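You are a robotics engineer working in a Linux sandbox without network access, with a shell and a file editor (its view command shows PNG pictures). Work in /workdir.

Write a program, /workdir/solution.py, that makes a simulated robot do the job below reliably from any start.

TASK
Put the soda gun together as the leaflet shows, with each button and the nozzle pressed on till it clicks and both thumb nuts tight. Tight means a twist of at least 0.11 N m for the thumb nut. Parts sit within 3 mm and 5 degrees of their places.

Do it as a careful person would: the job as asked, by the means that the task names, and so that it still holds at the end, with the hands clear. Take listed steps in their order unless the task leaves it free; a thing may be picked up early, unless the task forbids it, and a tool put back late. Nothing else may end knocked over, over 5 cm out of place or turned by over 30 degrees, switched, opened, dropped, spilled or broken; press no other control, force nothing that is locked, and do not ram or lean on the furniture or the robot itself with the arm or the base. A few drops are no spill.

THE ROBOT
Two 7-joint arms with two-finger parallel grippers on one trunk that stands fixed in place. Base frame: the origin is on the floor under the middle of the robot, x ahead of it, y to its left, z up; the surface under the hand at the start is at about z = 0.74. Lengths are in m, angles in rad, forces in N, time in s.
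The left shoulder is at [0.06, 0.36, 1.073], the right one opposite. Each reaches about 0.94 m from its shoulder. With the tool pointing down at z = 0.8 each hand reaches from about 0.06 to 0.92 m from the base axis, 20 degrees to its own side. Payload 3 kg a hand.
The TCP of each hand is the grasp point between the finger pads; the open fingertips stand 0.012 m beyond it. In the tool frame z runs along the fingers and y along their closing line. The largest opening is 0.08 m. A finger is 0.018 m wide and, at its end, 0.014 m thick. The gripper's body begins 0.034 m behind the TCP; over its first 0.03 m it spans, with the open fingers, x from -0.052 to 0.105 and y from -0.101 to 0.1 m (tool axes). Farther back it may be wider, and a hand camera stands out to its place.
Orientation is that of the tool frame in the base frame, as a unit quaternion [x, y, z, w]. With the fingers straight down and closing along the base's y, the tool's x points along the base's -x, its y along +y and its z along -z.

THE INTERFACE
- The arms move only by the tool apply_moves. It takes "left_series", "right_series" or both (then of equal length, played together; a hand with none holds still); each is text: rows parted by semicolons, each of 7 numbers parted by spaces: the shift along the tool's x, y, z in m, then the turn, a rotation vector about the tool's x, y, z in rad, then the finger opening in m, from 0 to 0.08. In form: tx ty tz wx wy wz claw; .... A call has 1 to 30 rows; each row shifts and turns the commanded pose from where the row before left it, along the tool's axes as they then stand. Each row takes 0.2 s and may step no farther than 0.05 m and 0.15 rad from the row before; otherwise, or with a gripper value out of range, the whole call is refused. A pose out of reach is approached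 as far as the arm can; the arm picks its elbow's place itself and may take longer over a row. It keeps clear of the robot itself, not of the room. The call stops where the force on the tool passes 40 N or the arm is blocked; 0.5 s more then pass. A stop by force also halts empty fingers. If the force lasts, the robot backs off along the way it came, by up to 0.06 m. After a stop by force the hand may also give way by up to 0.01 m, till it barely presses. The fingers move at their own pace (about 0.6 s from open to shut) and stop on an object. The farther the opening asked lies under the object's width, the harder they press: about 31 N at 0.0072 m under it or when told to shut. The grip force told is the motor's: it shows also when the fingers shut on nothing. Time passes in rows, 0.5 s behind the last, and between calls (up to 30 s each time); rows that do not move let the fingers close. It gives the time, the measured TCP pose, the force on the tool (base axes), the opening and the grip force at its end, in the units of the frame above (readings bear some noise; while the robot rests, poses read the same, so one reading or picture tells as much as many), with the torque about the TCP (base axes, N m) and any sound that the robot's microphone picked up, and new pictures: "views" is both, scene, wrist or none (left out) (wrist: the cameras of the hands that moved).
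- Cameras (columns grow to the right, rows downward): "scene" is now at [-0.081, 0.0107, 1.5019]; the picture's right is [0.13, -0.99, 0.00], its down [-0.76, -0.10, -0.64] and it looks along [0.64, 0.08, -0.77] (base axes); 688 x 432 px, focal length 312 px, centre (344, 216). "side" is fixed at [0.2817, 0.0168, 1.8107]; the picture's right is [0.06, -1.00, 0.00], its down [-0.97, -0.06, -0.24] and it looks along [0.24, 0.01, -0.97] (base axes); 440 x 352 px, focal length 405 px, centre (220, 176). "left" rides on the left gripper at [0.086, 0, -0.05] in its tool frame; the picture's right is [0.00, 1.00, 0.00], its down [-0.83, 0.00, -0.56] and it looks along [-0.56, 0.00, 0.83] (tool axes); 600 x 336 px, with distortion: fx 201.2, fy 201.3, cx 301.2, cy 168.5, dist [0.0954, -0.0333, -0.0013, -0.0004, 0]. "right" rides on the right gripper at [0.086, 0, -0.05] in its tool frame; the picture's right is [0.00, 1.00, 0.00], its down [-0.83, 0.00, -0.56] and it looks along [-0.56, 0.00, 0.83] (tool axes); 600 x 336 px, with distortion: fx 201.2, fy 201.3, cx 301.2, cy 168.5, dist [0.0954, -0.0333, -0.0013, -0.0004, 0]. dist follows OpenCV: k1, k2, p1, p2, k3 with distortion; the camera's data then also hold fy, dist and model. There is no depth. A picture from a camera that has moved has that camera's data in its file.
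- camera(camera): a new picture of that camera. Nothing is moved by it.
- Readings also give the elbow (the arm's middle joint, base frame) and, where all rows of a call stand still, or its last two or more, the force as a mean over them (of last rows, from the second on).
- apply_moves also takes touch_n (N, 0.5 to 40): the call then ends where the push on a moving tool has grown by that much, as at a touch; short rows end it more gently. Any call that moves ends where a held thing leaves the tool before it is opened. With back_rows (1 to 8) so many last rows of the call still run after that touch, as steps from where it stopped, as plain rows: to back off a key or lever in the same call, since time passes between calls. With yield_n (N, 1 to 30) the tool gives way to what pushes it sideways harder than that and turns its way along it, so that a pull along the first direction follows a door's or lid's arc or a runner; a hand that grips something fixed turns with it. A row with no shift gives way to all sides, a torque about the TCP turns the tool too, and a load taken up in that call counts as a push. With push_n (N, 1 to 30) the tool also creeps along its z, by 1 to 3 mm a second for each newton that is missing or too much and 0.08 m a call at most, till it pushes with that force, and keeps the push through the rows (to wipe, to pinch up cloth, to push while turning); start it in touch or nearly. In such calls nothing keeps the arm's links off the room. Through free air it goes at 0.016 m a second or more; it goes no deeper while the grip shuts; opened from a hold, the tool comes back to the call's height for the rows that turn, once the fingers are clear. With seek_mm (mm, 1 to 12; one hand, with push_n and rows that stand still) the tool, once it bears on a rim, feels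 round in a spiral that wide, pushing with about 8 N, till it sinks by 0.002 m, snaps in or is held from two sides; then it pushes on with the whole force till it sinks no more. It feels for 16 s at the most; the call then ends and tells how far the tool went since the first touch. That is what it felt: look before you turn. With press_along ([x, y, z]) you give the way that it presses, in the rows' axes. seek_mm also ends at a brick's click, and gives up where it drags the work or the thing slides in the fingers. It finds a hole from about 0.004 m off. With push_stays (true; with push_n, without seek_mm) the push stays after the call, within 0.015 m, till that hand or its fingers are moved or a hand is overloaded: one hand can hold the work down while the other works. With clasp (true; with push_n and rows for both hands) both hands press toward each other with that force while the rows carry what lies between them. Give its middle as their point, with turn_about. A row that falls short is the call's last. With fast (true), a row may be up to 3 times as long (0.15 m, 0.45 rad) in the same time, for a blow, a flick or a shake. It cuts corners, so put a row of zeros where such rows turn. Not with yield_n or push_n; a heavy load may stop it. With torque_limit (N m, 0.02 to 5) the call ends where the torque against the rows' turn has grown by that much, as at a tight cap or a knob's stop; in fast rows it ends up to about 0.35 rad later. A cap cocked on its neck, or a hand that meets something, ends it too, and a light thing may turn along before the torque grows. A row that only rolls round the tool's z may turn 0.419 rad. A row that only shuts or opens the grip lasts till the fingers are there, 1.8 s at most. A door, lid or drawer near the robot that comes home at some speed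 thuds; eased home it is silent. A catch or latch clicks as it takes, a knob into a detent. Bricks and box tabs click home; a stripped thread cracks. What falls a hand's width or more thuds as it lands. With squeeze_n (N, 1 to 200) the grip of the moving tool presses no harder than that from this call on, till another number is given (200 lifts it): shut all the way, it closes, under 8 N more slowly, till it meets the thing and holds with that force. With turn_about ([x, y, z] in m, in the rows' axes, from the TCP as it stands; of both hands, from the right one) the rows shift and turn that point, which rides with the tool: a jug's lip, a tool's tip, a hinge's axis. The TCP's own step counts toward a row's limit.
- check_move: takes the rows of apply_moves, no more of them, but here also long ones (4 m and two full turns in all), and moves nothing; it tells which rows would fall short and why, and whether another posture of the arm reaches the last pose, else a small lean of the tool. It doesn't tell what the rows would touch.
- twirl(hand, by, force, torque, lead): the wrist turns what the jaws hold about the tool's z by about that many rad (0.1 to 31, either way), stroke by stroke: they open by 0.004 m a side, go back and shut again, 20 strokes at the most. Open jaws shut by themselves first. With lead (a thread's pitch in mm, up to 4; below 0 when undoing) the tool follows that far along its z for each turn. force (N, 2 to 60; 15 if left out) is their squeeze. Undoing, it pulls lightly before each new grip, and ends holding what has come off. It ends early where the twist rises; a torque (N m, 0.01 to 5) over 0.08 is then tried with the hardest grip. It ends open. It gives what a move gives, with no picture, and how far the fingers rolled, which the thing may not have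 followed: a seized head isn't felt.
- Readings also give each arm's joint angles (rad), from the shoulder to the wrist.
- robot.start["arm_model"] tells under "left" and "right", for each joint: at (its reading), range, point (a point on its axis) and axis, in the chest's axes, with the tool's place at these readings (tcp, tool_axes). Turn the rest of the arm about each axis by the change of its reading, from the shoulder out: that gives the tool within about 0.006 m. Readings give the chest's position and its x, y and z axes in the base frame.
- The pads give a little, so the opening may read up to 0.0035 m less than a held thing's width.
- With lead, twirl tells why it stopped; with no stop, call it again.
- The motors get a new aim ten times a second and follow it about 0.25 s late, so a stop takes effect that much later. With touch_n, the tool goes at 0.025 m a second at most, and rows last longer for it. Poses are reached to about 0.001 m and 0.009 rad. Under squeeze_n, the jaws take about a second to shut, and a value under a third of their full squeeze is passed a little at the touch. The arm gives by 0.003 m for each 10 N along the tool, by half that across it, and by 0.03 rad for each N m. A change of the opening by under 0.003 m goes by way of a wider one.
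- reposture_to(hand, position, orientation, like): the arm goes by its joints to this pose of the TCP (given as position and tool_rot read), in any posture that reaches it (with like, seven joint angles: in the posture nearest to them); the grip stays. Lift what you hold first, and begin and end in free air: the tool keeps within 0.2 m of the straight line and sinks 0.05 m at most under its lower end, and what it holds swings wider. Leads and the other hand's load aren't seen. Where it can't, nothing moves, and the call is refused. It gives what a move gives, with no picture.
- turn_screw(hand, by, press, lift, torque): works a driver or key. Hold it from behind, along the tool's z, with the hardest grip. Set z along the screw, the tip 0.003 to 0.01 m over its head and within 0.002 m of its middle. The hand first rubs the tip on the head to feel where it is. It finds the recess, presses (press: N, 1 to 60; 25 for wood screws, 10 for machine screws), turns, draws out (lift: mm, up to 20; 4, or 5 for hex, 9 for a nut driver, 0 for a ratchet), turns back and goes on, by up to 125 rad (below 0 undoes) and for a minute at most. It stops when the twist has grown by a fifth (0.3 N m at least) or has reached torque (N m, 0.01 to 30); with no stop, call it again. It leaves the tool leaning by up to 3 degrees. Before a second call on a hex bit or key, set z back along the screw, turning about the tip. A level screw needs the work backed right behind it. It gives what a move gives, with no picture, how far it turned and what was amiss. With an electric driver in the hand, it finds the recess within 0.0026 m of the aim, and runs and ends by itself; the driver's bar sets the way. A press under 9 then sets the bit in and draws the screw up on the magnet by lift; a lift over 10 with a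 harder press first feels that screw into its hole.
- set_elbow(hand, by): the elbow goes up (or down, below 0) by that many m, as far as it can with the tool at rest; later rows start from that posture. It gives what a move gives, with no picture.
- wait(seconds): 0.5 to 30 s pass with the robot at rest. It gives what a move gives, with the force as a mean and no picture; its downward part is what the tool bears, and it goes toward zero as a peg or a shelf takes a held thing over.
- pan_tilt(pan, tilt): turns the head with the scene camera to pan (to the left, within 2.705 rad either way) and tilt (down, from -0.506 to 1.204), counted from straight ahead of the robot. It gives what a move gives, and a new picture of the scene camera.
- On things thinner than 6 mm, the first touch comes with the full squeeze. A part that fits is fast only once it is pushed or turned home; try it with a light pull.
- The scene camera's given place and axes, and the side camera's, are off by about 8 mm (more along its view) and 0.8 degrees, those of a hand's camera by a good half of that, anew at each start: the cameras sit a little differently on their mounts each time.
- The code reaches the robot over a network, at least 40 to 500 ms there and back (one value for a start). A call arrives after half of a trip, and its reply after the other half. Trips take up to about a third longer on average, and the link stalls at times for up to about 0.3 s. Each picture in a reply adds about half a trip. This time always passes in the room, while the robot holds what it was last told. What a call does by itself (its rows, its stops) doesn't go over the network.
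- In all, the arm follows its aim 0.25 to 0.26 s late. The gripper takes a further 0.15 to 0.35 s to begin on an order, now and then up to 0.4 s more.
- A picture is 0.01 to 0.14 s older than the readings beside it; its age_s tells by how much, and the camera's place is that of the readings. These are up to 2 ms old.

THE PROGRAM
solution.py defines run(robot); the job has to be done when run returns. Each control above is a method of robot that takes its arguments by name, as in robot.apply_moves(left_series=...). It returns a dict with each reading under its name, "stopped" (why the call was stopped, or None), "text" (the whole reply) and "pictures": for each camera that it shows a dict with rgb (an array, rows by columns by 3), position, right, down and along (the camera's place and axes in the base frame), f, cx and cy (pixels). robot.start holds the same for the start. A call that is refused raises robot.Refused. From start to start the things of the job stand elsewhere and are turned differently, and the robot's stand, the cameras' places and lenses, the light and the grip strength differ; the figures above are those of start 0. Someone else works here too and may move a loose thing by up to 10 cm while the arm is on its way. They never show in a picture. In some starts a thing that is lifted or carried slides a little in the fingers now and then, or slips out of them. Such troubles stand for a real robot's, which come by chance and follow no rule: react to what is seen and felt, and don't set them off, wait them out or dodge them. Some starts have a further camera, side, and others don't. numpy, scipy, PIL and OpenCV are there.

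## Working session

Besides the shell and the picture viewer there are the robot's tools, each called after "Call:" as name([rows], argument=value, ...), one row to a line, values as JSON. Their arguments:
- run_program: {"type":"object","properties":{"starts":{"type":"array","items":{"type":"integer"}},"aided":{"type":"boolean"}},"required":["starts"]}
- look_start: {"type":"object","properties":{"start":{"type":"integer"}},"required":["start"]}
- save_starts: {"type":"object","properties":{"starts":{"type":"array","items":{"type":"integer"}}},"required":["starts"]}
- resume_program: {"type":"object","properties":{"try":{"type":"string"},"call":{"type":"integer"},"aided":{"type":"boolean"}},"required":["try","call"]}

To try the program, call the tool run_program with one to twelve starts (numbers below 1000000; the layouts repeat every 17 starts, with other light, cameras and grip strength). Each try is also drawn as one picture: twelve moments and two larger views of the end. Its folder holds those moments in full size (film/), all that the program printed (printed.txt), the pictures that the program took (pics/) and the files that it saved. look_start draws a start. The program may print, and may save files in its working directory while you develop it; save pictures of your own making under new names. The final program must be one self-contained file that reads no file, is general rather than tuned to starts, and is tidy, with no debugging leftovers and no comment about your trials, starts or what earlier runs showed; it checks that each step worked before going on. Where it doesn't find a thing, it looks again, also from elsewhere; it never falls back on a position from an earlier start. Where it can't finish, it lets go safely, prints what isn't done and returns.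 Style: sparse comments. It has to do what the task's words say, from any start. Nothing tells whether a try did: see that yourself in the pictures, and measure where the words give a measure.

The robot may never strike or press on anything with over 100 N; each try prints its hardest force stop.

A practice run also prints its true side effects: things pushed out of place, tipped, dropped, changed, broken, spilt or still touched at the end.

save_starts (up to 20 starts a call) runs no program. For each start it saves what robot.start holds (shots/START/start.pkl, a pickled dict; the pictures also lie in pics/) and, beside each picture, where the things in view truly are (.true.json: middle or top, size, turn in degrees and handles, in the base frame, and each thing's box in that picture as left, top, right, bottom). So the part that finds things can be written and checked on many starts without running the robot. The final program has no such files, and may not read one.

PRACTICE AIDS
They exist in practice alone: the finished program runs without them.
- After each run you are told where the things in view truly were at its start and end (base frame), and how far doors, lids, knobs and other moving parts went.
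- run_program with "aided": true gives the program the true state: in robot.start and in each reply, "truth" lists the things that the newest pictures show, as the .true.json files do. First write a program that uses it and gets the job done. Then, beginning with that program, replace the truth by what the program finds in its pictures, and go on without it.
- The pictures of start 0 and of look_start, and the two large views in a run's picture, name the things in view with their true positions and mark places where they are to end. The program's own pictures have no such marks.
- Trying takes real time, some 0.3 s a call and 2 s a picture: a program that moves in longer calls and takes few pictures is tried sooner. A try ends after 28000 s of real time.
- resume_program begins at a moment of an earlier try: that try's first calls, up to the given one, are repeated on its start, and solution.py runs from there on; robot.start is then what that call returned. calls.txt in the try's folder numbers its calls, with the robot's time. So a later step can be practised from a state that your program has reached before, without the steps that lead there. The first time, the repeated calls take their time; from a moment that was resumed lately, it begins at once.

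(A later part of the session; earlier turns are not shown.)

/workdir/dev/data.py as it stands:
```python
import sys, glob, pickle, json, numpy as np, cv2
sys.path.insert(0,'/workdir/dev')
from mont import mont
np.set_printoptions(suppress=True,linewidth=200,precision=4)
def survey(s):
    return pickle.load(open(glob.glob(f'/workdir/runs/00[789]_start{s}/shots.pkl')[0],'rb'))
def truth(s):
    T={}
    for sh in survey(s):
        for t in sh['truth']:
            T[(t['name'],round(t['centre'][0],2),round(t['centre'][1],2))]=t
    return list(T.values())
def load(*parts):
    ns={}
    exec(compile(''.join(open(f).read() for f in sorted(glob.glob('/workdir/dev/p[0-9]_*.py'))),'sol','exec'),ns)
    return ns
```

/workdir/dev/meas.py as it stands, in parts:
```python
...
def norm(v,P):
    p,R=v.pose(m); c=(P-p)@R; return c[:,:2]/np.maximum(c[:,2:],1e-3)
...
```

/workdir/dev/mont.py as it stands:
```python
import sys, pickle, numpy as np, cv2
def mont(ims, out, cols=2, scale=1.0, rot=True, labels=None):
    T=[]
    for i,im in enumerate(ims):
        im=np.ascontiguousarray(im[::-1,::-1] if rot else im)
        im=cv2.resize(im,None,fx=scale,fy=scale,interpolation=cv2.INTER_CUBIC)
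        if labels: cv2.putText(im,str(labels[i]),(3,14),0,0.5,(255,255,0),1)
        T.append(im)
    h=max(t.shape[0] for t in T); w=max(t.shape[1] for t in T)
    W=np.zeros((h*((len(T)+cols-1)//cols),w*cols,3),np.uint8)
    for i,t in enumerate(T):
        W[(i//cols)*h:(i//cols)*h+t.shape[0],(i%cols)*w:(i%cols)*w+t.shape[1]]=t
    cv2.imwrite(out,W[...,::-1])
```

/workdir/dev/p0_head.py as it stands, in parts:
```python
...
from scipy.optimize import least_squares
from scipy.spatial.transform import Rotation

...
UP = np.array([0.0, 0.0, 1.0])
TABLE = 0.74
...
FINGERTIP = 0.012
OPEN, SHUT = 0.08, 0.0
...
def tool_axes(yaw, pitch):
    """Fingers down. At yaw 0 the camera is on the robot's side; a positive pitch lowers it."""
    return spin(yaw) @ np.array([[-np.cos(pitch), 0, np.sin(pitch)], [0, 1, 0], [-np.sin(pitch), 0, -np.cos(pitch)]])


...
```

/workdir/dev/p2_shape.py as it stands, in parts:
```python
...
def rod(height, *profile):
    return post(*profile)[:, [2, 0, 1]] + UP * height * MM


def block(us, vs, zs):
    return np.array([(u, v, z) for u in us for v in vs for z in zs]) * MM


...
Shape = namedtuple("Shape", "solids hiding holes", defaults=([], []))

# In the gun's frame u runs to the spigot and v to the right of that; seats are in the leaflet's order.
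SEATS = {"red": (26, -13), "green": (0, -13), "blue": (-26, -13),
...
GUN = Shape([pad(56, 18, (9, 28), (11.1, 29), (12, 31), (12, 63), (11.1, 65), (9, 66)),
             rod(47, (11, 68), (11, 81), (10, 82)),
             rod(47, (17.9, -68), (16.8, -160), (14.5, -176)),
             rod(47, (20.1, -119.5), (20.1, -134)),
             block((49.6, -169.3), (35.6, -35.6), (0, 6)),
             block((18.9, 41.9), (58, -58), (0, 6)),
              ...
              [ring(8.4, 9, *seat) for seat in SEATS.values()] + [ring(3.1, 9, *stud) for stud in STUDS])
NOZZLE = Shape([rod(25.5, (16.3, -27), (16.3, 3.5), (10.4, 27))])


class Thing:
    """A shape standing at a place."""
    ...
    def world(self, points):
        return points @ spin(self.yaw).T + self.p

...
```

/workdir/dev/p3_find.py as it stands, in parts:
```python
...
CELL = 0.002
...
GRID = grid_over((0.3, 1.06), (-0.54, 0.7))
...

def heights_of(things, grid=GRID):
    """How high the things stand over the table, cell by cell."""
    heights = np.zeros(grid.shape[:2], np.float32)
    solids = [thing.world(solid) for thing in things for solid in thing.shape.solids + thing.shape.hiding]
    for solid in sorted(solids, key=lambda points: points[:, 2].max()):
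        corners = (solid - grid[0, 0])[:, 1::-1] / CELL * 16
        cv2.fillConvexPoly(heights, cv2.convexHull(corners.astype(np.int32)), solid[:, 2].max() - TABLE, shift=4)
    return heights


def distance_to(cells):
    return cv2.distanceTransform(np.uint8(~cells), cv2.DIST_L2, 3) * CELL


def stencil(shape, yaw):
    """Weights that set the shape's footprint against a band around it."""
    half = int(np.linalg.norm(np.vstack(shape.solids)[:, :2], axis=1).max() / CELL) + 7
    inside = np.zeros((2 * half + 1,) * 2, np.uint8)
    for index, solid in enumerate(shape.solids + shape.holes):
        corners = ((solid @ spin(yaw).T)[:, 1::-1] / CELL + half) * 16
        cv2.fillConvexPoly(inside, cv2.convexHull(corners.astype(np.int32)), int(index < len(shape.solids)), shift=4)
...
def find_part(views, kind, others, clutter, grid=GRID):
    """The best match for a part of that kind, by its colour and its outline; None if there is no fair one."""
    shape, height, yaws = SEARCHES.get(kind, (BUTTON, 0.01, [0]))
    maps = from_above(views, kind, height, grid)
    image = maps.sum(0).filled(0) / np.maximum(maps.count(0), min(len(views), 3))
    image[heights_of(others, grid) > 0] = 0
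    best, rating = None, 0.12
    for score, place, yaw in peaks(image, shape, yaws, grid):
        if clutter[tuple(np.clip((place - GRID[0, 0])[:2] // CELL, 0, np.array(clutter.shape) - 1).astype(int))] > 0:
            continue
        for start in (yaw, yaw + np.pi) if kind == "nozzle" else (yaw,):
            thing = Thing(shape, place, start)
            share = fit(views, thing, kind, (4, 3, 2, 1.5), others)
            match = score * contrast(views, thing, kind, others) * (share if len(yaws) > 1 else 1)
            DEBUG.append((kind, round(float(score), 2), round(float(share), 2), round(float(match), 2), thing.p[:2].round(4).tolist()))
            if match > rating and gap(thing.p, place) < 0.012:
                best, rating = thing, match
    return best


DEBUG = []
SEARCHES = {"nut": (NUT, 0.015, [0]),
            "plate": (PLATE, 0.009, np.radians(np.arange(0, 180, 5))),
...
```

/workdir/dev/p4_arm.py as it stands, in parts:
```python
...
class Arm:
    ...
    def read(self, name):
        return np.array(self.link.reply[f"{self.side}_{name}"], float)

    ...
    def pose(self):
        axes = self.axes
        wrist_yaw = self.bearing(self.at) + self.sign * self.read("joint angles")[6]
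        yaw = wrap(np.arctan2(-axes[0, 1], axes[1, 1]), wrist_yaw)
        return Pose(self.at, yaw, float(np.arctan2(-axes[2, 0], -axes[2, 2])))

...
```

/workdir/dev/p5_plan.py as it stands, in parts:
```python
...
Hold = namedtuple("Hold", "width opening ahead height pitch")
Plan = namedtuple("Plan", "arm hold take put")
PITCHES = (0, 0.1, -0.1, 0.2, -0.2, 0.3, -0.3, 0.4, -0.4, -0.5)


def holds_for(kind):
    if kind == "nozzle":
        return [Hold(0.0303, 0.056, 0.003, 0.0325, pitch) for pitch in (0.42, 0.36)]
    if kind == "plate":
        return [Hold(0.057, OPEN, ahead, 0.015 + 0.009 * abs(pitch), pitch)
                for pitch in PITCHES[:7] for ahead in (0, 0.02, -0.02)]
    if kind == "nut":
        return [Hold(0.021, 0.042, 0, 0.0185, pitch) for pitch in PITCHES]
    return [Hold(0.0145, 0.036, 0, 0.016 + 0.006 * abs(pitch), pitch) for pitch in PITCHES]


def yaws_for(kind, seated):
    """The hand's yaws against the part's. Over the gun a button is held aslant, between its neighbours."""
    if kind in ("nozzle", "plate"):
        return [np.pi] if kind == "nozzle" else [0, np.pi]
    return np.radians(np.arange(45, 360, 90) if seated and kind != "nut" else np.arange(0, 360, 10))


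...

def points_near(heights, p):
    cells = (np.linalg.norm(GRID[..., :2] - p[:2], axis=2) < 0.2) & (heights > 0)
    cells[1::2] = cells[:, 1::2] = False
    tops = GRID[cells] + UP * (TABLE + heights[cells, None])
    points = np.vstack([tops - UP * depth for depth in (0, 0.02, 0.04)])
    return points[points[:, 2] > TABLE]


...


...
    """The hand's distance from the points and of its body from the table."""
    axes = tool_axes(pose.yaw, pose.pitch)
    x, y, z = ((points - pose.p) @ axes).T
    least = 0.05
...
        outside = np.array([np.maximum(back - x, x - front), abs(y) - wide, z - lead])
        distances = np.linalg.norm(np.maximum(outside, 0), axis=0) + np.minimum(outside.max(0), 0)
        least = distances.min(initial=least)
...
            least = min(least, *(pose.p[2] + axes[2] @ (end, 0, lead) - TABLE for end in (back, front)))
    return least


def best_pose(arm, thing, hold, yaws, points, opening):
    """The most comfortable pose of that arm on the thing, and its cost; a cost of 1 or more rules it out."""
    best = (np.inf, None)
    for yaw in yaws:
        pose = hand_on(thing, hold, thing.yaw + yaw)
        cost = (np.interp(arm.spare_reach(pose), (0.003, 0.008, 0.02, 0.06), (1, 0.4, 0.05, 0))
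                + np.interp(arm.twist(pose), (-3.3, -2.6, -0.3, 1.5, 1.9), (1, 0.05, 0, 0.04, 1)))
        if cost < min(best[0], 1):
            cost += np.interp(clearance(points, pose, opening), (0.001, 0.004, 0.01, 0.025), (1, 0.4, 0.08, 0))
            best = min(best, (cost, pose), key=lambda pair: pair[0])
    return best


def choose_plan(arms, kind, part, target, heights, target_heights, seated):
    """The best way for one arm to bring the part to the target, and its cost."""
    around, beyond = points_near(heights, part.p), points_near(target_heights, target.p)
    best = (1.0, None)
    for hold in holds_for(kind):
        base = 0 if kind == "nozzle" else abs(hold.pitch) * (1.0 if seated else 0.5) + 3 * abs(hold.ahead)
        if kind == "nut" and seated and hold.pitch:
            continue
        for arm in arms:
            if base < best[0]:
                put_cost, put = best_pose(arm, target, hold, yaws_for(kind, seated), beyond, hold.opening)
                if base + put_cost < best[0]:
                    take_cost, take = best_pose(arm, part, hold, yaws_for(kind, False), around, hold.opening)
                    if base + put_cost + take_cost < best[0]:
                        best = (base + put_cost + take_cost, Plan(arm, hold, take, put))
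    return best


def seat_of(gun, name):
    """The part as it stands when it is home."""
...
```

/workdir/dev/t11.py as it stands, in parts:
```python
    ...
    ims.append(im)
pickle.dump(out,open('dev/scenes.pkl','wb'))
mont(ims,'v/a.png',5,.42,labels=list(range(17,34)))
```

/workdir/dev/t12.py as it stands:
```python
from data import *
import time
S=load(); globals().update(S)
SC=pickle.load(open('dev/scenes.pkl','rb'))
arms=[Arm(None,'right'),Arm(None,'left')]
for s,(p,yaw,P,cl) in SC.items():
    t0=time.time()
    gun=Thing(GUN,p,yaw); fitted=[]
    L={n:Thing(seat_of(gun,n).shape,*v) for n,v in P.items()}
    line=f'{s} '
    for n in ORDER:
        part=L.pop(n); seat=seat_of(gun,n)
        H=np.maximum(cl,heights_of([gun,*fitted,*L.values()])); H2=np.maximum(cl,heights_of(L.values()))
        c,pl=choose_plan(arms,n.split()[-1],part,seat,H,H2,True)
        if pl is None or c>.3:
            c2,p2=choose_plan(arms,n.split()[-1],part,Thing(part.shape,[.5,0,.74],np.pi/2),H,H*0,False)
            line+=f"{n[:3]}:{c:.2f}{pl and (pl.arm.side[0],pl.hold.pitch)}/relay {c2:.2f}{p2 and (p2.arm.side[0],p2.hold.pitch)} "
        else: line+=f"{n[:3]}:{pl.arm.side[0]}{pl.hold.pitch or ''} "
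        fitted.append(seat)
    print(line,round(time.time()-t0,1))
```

View /workdir/v/a.png

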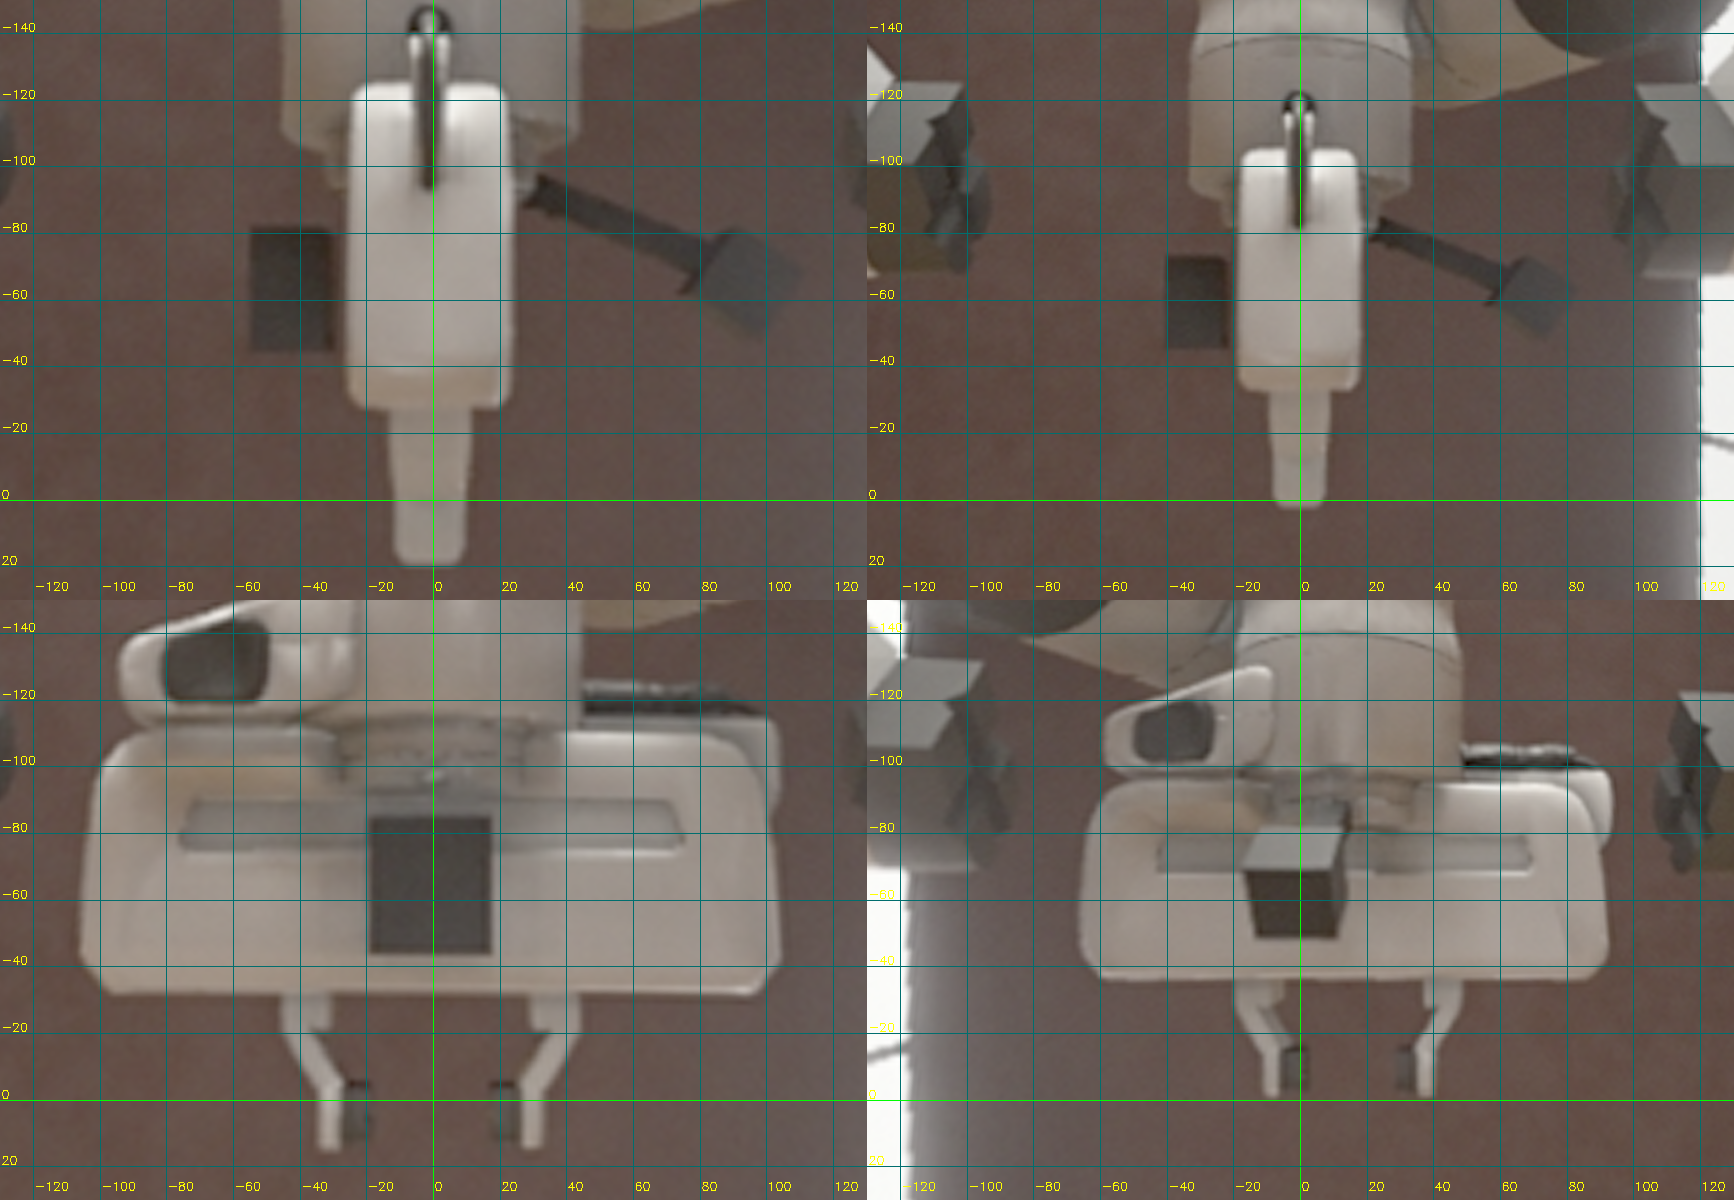

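```bash
cd /workdir; python3 - <<'EOF'
s=open('dev/p5_plan.py').read()
a=s.index('def clearance'); b=s.index('def best_pose')
s=s[:a]+'''def hand_boxes(opening):
    """The hand as boxes that run on backward: x from and to, half the width, and z of the front."""
    return [(-0.009, 0.009, opening / 2 + 0.014, FINGERTIP), (-0.011, 0.011, opening / 2 + 0.026, -0.01),
            (-0.022, 0.022, 0.103, -0.034), (-0.053, 0, 0.017, -0.044), (0.072, 0.108, 0.017, -0.047),
            (0, 0.08, 0.007, -0.06), (-0.046, 0.046, 0.095, -0.1)]


def clearance(points, pose, opening):
    """The hand's distance from the points and of its body from the table."""
    axes = tool_axes(pose.yaw, pose.pitch)
    x, y, z = ((points - pose.p) @ axes).T
    least = 0.05
    for back, front, wide, lead in hand_boxes(opening):
        outside = np.array([np.maximum(back - x, x - front), abs(y) - wide, z - lead])
        distances = np.linalg.norm(np.maximum(outside, 0), axis=0) + np.minimum(outside.max(0), 0)
        least = distances.min(initial=least)
        if lead < -0.02:
            least = min(least, *(pose.p[2] + axes[2] @ (end, 0, lead) - TABLE for end in (back, front)))
    return least


'''+s[b:]
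open('dev/p5_plan.py','w').write(s)
EOF
python3 dev/t12.py
```

```text
17 red:l gre:l blu:r yel:l whi:l ora:l pla:r fro:l rea:l noz:l0.42  0.3
18 red:0.39('l', 0.3)/relay 0.16('l', 0.2) gre:0.53('l', 0.4)/relay 0.26('l', 0.3) blu:r0.1 yel:r whi:l0.2 ora:0.37('l', 0.3)/relay 0.12('l', 0.1) pla:r fro:r rea:r noz:l0.42  0.7
19 red:l gre:0.59('l', -0.1)/relay 0.49('l', -0.1) blu:r yel:l whi:l ora:r pla:0.58('r', 0.3)/relay 0.41('r', -0.3) fro:l rea:r noz:0.60('l', 0.36)/relay 0.60('l', 0.36)  0.8
20 red:l0.1 gre:l0.2 blu:l0.2 yel:l whi:l0.1 ora:0.31('l', 0.2)/relay 0.14('l', -0.1) pla:l fro:1.00None/relay 0.00('r', 0) rea:1.00None/relay 0.01('l', 0) noz:l0.42  0.5
21 red:l0.1 gre:r blu:r yel:l whi:r ora:r pla:r fro:1.00None/relay 0.31('r', 0.4) rea:r noz:l0.42  0.6
22 red:l gre:l blu:l yel:l whi:l ora:r0.1 pla:r fro:r rea:l noz:l0.42  0.4
23 red:l gre:l blu:r yel:l whi:r ora:l pla:r fro:r rea:l noz:l0.42  0.5
24 red:r gre:r blu:r yel:r whi:r-0.2 ora:r pla:r fro:r rea:r noz:l0.42  0.3
25 red:l0.2 gre:r blu:r yel:r whi:r ora:r pla:l fro:r rea:1.00None/relay 0.91('r', -0.3) noz:l0.42  0.6
26 red:r gre:r blu:1.00None/relay 1.00None yel:r whi:0.39('r', 0.3)/relay 0.24('r', 0.3) ora:r pla:r fro:0.54('r', 0)/relay 0.18('r', 0.2) rea:r noz:l0.42  0.9
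27 red:l0.1 gre:r blu:r yel:l whi:r ora:l pla:l fro:r rea:r noz:l0.42  0.3
28 red:l gre:l blu:l yel:l whi:l ora:l pla:l fro:1.00None/relay 1.00None rea:1.00None/relay 0.72('l', 0.1) noz:l0.36  0.7
29 red:r gre:r blu:r yel:l whi:l0.1 ora:r pla:r fro:r rea:0.55('r', 0)/relay 0.19('r', -0.1) noz:l0.42  0.5Traceback (most recent call last):
  File "/workdir/dev/t12.py", line 12, in <module>
    part=L.pop(n); seat=seat_of(gun,n)
KeyError: 'orange'
```

```bash
cd /workdir; cat > dev/t14.py <<'EOF'
from data import *
S=load(); globals().update(S)
SC=pickle.load(open('dev/scenes.pkl','rb'))
ims=[];lab=[]
COL=dict(red=(255,0,0),green=(0,255,0),blue=(60,60,255),yellow=(255,255,0),white=(255,255,255),orange=(255,128,0))
for s,(p,yaw,P,cl) in SC.items():
    gun=Thing(GUN,p,yaw)
    L={n:Thing(seat_of(gun,n).shape,*v) for n,v in P.items()}
    H=np.maximum(cl,heights_of([gun,*L.values()]))
    im=np.uint8(np.clip(np.sqrt(H/0.27),0,1)*255)[...,None].repeat(3,2).copy()
    for n,t in L.items():
        c=((t.p-GRID[0,0])[1::-1]/CELL).astype(int)
        cv2.circle(im,tuple(map(int,c)),5,COL.get(n,(200,0,200) if 'nut' in n else (0,200,200)),-1)
    ims.append(im[:330,50:500]); lab.append(s)
    if s in (19,25,26,28): print(s,p.round(3),{n:t.p[:2].round(3).tolist() for n,t in L.items()})
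mont(ims,'v/a.png',cols=4,labels=lab)
EOF
python3 dev/t14.py
```

```text
19 [0.732 0.021 0.74 ] {'nozzle': [0.723, 0.252], 'plate': [0.695, -0.252], 'red': [0.49, 0.176], 'green': [0.768, 0.115], 'blue': [0.554, 0.14], 'yellow': [0.583, 0.258], 'white': [0.585, 0.363], 'orange': [0.527, 0.0], 'front nut': [0.69, 0.16], 'rear nut': [0.613, 0.036]}
25 [ 0.684 -0.077  0.74 ] {'nozzle': [0.612, 0.153], 'plate': [0.562, -0.218], 'red': [0.679, 0.047], 'green': [0.46, 0.007], 'blue': [0.42, 0.094], 'yellow': [0.412, 0.009], 'white': [0.552, -0.002], 'orange': [0.534, 0.202], 'front nut': [0.54, -0.091], 'rear nut': [0.647, 0.006]}
26 [ 0.737 -0.132  0.739] {'nozzle': [0.686, 0.109], 'plate': [0.443, -0.291], 'red': [0.599, -0.006], 'green': [0.592, -0.093], 'blue': [0.787, -0.042], 'yellow': [0.621, 0.039], 'white': [0.667, -0.182], 'orange': [0.451, -0.051], 'front nut': [0.711, -0.377], 'rear nut': [0.631, -0.138]}
28 [0.731 0.019 0.74 ] {'nozzle': [0.736, 0.141], 'plate': [0.569, -0.11], 'red': [0.675, 0.317], 'green': [0.755, 0.203], 'blue': [0.737, 0.26], 'yellow': [0.804, 0.299], 'white': [0.516, 0.223], 'orange': [0.497, 0.384], 'front nut': [0.668, -0.101], 'rear nut': [0.801, 0.101]}
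```

View /workdir/v/a.png

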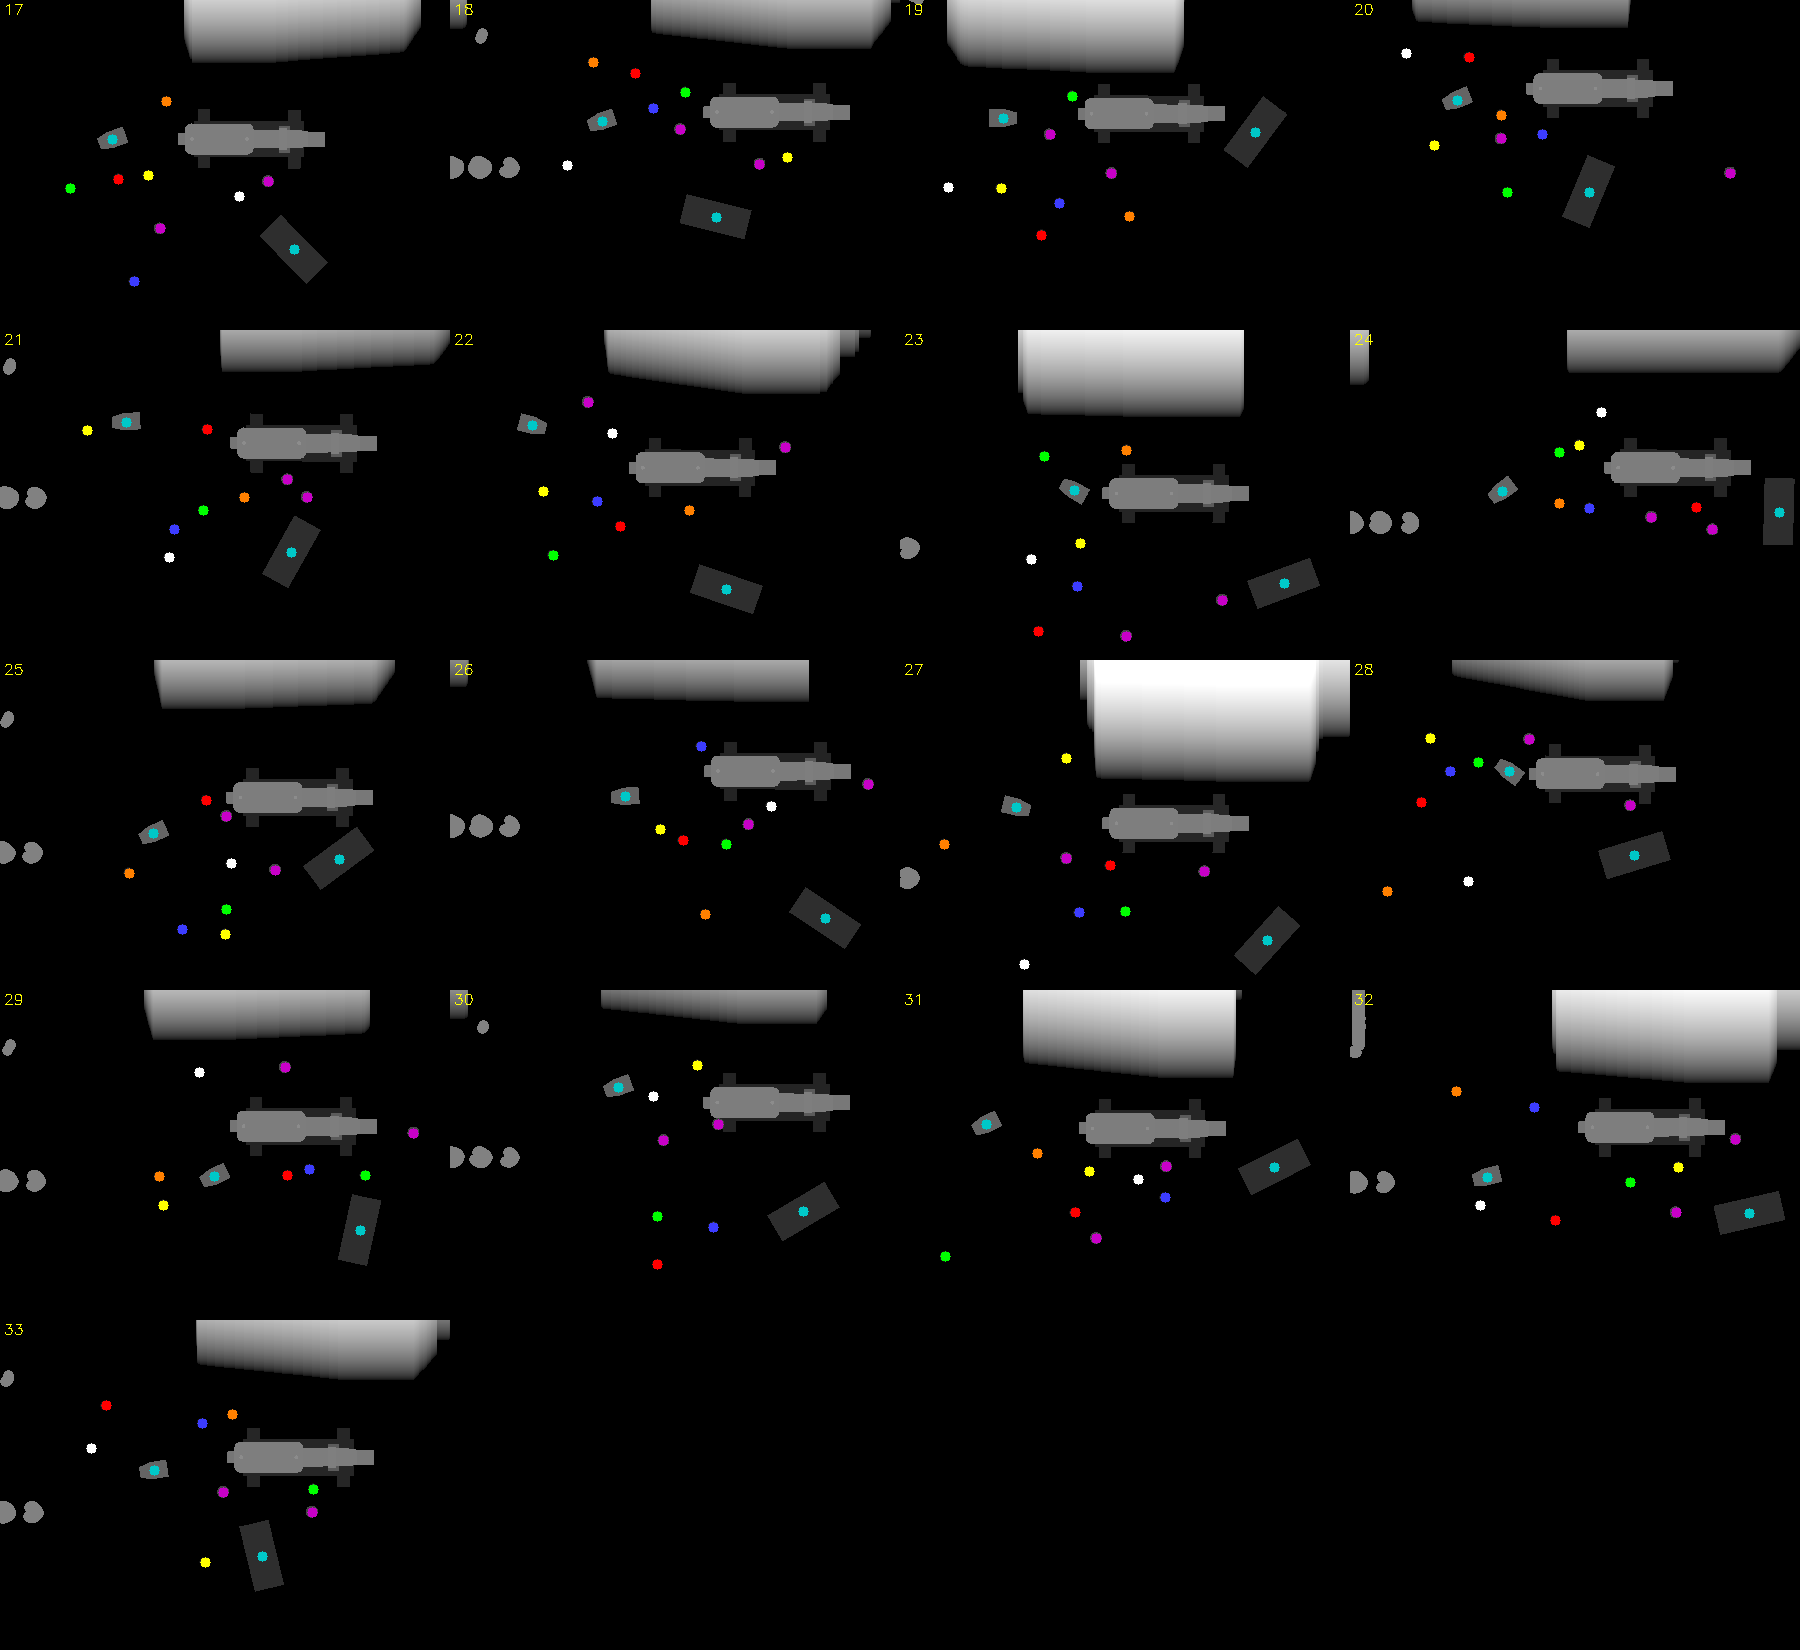

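```bash
cd /workdir; python3 - <<'EOF'
import sys; sys.path.insert(0,'dev')
from data import *
for t in truth(28): print({k:v for k,v in t.items() if k not in('box','boxes')})
EOF
sed -n 1,60p dev/t11.py; ls runs; sed -n 1,12p runs/006*/calls.txt | cut -c1-220
```

```text
{'name': 'button plate', 'centre': [0.57, -0.109, 0.744], 'size': [0.132, 0.058, 0.009], 'yaw': -73.0, 'tilt': 0, 'foot_top_z': [0.74, 0.749]}
{'name': 'red button', 'centre': [0.676, 0.319, 0.748], 'size': [0.019, 0.019, 0.017], 'yaw': -38.0, 'tilt': 0, 'foot_top_z': [0.74, 0.757]}
{'name': 'green button', 'centre': [0.756, 0.203, 0.748], 'size': [0.019, 0.019, 0.017], 'yaw': 144.0, 'tilt': 0, 'foot_top_z': [0.74, 0.757]}
{'name': 'blue button', 'centre': [0.738, 0.26, 0.748], 'size': [0.019, 0.019, 0.017], 'yaw': 78.0, 'tilt': 0, 'foot_top_z': [0.74, 0.757]}
{'name': 'yellow button', 'centre': [0.804, 0.298, 0.748], 'size': [0.019, 0.019, 0.017], 'yaw': -141.0, 'tilt': 0, 'foot_top_z': [0.74, 0.757]}
{'name': 'white button', 'centre': [0.518, 0.223, 0.748], 'size': [0.019, 0.019, 0.017], 'yaw': 136.0, 'tilt': 0, 'foot_top_z': [0.74, 0.757]}
{'name': 'orange button', 'centre': [0.498, 0.387, 0.748], 'size': [0.019, 0.019, 0.017], 'yaw': 121.0, 'tilt': 0, 'foot_top_z': [0.74, 0.757]}
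{'name': 'thumb nut', 'centre': [0.802, 0.102, 0.75], 'size': [0.022, 0.022, 0.02], 'yaw': 130.0, 'tilt': 0, 'foot_top_z': [0.74, 0.76]}
{'name': 'thumb nut', 'centre': [0.67, -0.1, 0.75], 'size': [0.022, 0.022, 0.02], 'yaw': 150.0, 'tilt': 0, 'foot_top_z': [0.74, 0.76]}
{'name': 'nozzle', 'centre': [0.738, 0.142, 0.765], 'size': [0.031, 0.031, 0.054], 'yaw': 135.0, 'tilt': 90, 'foot_top_z': [0.75, 0.781]}
{'name': 'yellow dasher', 'centre': [0.623, 0.493, 0.776], 'size': [0.027, 0.027, 0.059], 'yaw': 90.0, 'tilt': 0, 'foot_top_z': [0.746, 0.805]}
{'name': 'red dasher', 'centre': [0.623, 0.551, 0.776], 'size': [0.027, 0.027, 0.059], 'yaw': 90.0, 'tilt': 0, 'foot_top_z': [0.746, 0.805]}
{'name': 'nozzle rest', 'centre': [0.732, 0.135, 0.747], 'size': [0.05, 0.05, 0.014], 'yaw': -127.0, 'tilt': 0, 'foot_top_z': [0.74, 0.754]}
{'name': 'leaflet', 'centre': [0.981, 0.031, 0.873], 'size': [0.42, 0.193, 0.265], 'yaw': -100.0, 'tilt': 0, 'foot_top_z': [0.74, 1.005]}
{'name': 'drying block', 'centre': [0.623, 0.58, 0.75], 'size': [0.218, 0.048, 0.02], 'yaw': -90.0, 'tilt': 0, 'foot_top_z': [0.74, 0.76]}
{'name': 'dust cap', 'centre': [0.708, 0.505, 0.75], 'size': [0.013, 0.013, 0.021], 'yaw': 90.0, 'tilt': 0, 'foot_top_z': [0.74, 0.761]}
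{'name': 'dust cap', 'centre': [0.768, 0.505, 0.75], 'size': [0.013, 0.013, 0.021], 'yaw': 90.0, 'tilt': 0, 'foot_top_z': [0.74, 0.761]}
from data import *
import time
S=load(); globals().update(S)
G=pickle.load(open('dev/guns.pkl','rb')); ims=[]; out={}
for s in range(17,34):
    p,yaw,M=G[s]; T=truth(s); gun=Thing(GUN,p,yaw)
    Vs=[View(sh['pic'],.08,M[sh['side']]) for sh in survey(s)]
    P={}; cl=map_leaflets(Vs,gun)
    for n in ('nozzle','plate',*SEATS,*NUTS):
        t=find_part(Vs,n.split()[-1],[gun,*P.values()],cl)
        if t: P[n]=t
    cl=np.maximum(cl,map_strangers(Vs,np.maximum(cl,heights_of([gun,*P.values()]))>0))
    e=[round(min(gap(t.p,q['centre']) for q in T if n.split()[-1] in q['name'] and 'dasher' not in q['name'])*1e3) for n,t in P.items()]
    print(s,len(e),max(e),end='; ')
    out[s]=(gun.p,gun.yaw,{n:(t.p,t.yaw) for n,t in P.items()},cl)
    im=np.dstack([np.sqrt(cl/.27)*255,np.sqrt(heights_of([gun,*P.values()])/.09)*255,cl*0]).astype(np.uint8)
    ims.append(im)
pickle.dump(out,open('dev/scenes.pkl','wb'))
mont(ims,'v/a.png',5,.42,labels=list(range(17,34)))
002_start0
003_start0
004_start0
005_start0
006_start0
007_start17
008_start18
008_start19
008_start20
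008_start21
008_start22
008_start23
008_start24
008_start25
009_start26
009_start27
009_start28
009_start29
009_start30
009_start31
009_start32
009_start33
010_start17
1 2.2 s apply_moves
2 5.3 s apply_moves
3 6.8 s apply_moves
4 8.0 s apply_moves
5 9.3 s apply_moves
6 10.6 s apply_moves
7 11.8 s apply_moves
8 13.1 s apply_moves
9 14.3 s apply_moves
10 15.6 s apply_moves
11 16.6 s apply_moves
12 17.9 s apply_moves
```

```bash
cd /workdir; python3 - <<'EOF'
s=open('dev/p3_find.py').read()
a=s.index('def heights_of'); b=s.index('def distance_to')
s=s[:a]+'''def heights_of(things, grid=GRID):
    """How high the things stand over the table, cell by cell."""
    heights = np.zeros(grid.shape[:2], np.float32)
    for solid in [thing.world(solid) for thing in things for solid in thing.shape.solids + thing.shape.hiding]:
        footprint = np.zeros(heights.shape, np.uint8)
        corners = (solid - grid[0, 0])[:, 1::-1] / CELL * 16
        cv2.fillConvexPoly(footprint, cv2.convexHull(corners.astype(np.int32)), 1, shift=4)
        faces = ConvexHull(solid).equations
        roof, cells = faces[faces[:, 2] > 0.2], footprint > 0
        tops = (-(grid[cells][:, :2] @ roof[:, :2].T + roof[:, 3]) / roof[:, 2]).min(1)
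        heights[cells] = np.maximum(heights[cells], tops - TABLE)
    return heights


def height_at(heights, points):
    cells = np.clip(np.rint((points - GRID[0, 0])[..., :2] / CELL), 0, np.array(heights.shape) - 1).astype(int)
    return heights[cells[..., 0], cells[..., 1]]


'''+s[b:]
s=s.replace("if clutter[tuple(np.clip((place - GRID[0, 0])[:2] // CELL, 0, np.array(clutter.shape) - 1).astype(int))] > 0:","if height_at(clutter, place) > 0:")
s=s.replace('''            DEBUG.append((kind, round(float(score), 2), round(float(share), 2), round(float(match), 2), thing.p[:2].round(4).tolist()))
''','')
s=s.replace("DEBUG = []\n","")
open('dev/p3_find.py','w').write(s)

s=open('dev/p0_head.py').read()
s=s.replace("from scipy.spatial.transform","from scipy.spatial import ConvexHull\nfrom scipy.spatial.transform")
open('dev/p0_head.py','w').write(s.rstrip()+"\n")

s=open('dev/p2_shape.py').read()
s=s.replace("and v to the right of that","and v to the left of that")
s=s.replace('''NOZZLE = Shape([rod(25.5, (16.3, -27), (16.3, 3.5), (10.4, 27))])
''','''NOZZLE = Shape([rod(25.5, (16.3, -27), (16.3, 3.5), (10.4, 27))])
NOZZLE_REST = Shape([block((-34, 16), (25, -25), (0, 14))])
''')
open('dev/p2_shape.py','w').write(s)

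s=open('dev/p5_plan.py').read()
a=s.index('def points_near'); b=s.index('def hand_boxes')
s=s[:a]+'''def points_near(heights, p):
    """Points on the tops and sides of what stands around p."""
    cells = (np.linalg.norm(GRID[..., :2] - p[:2], axis=2) < 0.16) & (heights > 0)
    feet = cv2.erode(heights, np.ones((3, 3), np.uint8))
    steep = cells & (heights - feet > 0.004)
    cells[1::2] = cells[:, 1::2] = False
    points = [GRID[cells] + UP * heights[cells, None]]
    for depth in np.arange(0, 0.09, 0.005):
        steep &= heights - depth > feet
        points.append(GRID[steep] + UP * (heights[steep, None] - depth))
    return (np.vstack(points) + UP * TABLE).astype(np.float32)


'''+s[b:]
a=s.index('def holds_for'); b=s.index('def yaws_for')
s=s[:a]+'''def holds_for(kind):
    if kind == "nozzle":
        return [Hold(0.0303, 0.056, 0.003, 0.0325, pitch) for pitch in (0.42, 0.36)]
    if kind == "plate":
        return [Hold(0.057, OPEN, ahead, 0.015 + 0.009 * abs(pitch), pitch)
                for pitch in PITCHES[:7] for ahead in (0, 0.02, -0.02)]
    if kind == "nut":
        return [Hold(0.021, 0.038, 0, height, pitch) for pitch in PITCHES for height in (0.0195, 0.023)]
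    return [Hold(0.0145, 0.034, 0, height + 0.006 * abs(pitch), pitch) for pitch in PITCHES for height in (0.016, 0.019)]


'''+s[b:]
s=s.replace("PITCHES = (0, 0.1, -0.1, 0.2, -0.2, 0.3, -0.3, 0.4, -0.4, -0.5)","PITCHES = (0, 0.1, -0.1, 0.2, -0.2, 0.3, -0.3, 0.4, -0.4, -0.5, -0.6)")
s=s.replace('''    for hold in holds_for(kind):
        base = 0 if kind == "nozzle" else abs(hold.pitch) * (1.0 if seated else 0.5) + 3 * abs(hold.ahead)
''','''    for hold in holds_for(kind):
        base = 0 if kind == "nozzle" else abs(hold.pitch) * (1.0 if seated else 0.5) + 3 * abs(hold.ahead)
        base += 15 * (hold.height - holds_for(kind)[0].height)
''')
open('dev/p5_plan.py','w').write(s)
EOF
sed -i 's/    for n in ORDER:/    for n in [n for n in ORDER if n in L]:/' dev/t12.py; python3 dev/t12.py
```

```text
17 red:l gre:l blu:r yel:l whi:l ora:l pla:r fro:l rea:l noz:l0.42  0.9
18 red:0.41('l', 0.3)/relay 0.18('l', 0.2) gre:0.56('l', 0.4)/relay 0.28('l', 0.3) blu:r0.1 yel:r whi:l0.2 ora:0.39('l', 0.3)/relay 0.13('l', 0.1) pla:r fro:r rea:r noz:l0.42  1.6
19 red:l gre:0.64('l', -0.1)/relay 0.55('l', -0.1) blu:r yel:l whi:l ora:r pla:0.70('r', 0.3)/relay 0.52('r', -0.3) fro:l rea:r noz:0.60('l', 0.36)/relay 0.60('l', 0.36)  1.6
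20 red:l0.1 gre:l0.2 blu:0.30('l', 0.2)/relay 0.13('l', 0.1) yel:l whi:l0.1 ora:l0.1 pla:l fro:1.00None/relay 0.00('r', 0) rea:1.00None/relay 0.01('l', 0) noz:l0.42  1.1
21 red:l0.1 gre:r blu:r yel:l whi:r ora:r pla:r fro:1.00None/relay 0.30('r', 0.4) rea:r noz:l0.42  1.5
22 red:l gre:l blu:l yel:l whi:l ora:r0.2 pla:r fro:r rea:l noz:l0.42  1.1
23 red:l gre:l blu:r yel:l whi:r ora:0.38('l', 0)/relay 0.37('l', 0) pla:r fro:r rea:l noz:l0.42  1.9
24 red:r gre:r blu:r yel:r whi:0.31('r', -0.2)/relay 0.21('r', -0.2) ora:r pla:r fro:r rea:r noz:l0.42  1.0
25 red:l0.1 gre:r blu:r yel:r whi:r ora:r pla:l fro:r rea:1.00None/relay 0.86('r', -0.5) noz:l0.42  1.7
26 red:r gre:r blu:1.00None/relay 1.00None yel:r whi:0.42('r', 0.3)/relay 0.27('r', 0.3) ora:r pla:r fro:r rea:r noz:l0.42  1.8
27 red:l0.1 gre:r blu:r yel:l whi:r ora:l pla:l fro:r rea:l noz:l0.42  0.9
28 red:l gre:l blu:l yel:l whi:l ora:l pla:l fro:0.49('l', 0)/relay 0.47('r', 0.1) rea:1.00None/relay 0.56('l', 0.2) noz:l0.36  1.9
29 red:r gre:r blu:r0.1 yel:l whi:l0.1 ora:r pla:r fro:r rea:0.48('r', 0)/relay 0.19('r', -0.1) noz:l0.42  1.3
30 red:r gre:r blu:r yel:1.00('r', -0.2)/relay 0.89('r', -0.2) whi:r0.2 pla:r fro:r rea:1.00None/relay 1.00None noz:l0.42  1.8
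31 red:r gre:l blu:r yel:l0.1 whi:l ora:l pla:r fro:l rea:l noz:l0.42  1.0
32 red:r gre:r blu:l0.1 yel:r whi:r ora:l pla:r fro:0.55('r', 0)/relay 0.21('r', 0.2) rea:r noz:l0.42  1.2
33 red:l gre:0.40('l', -0.2)/relay 0.25('l', -0.2) blu:l0.1 yel:r whi:l ora:1.00None/relay 0.90('l', 0.4) pla:r fro:r rea:0.34('r', 0)/relay 0.18('l', 0.2) noz:l0.42  2.9
```

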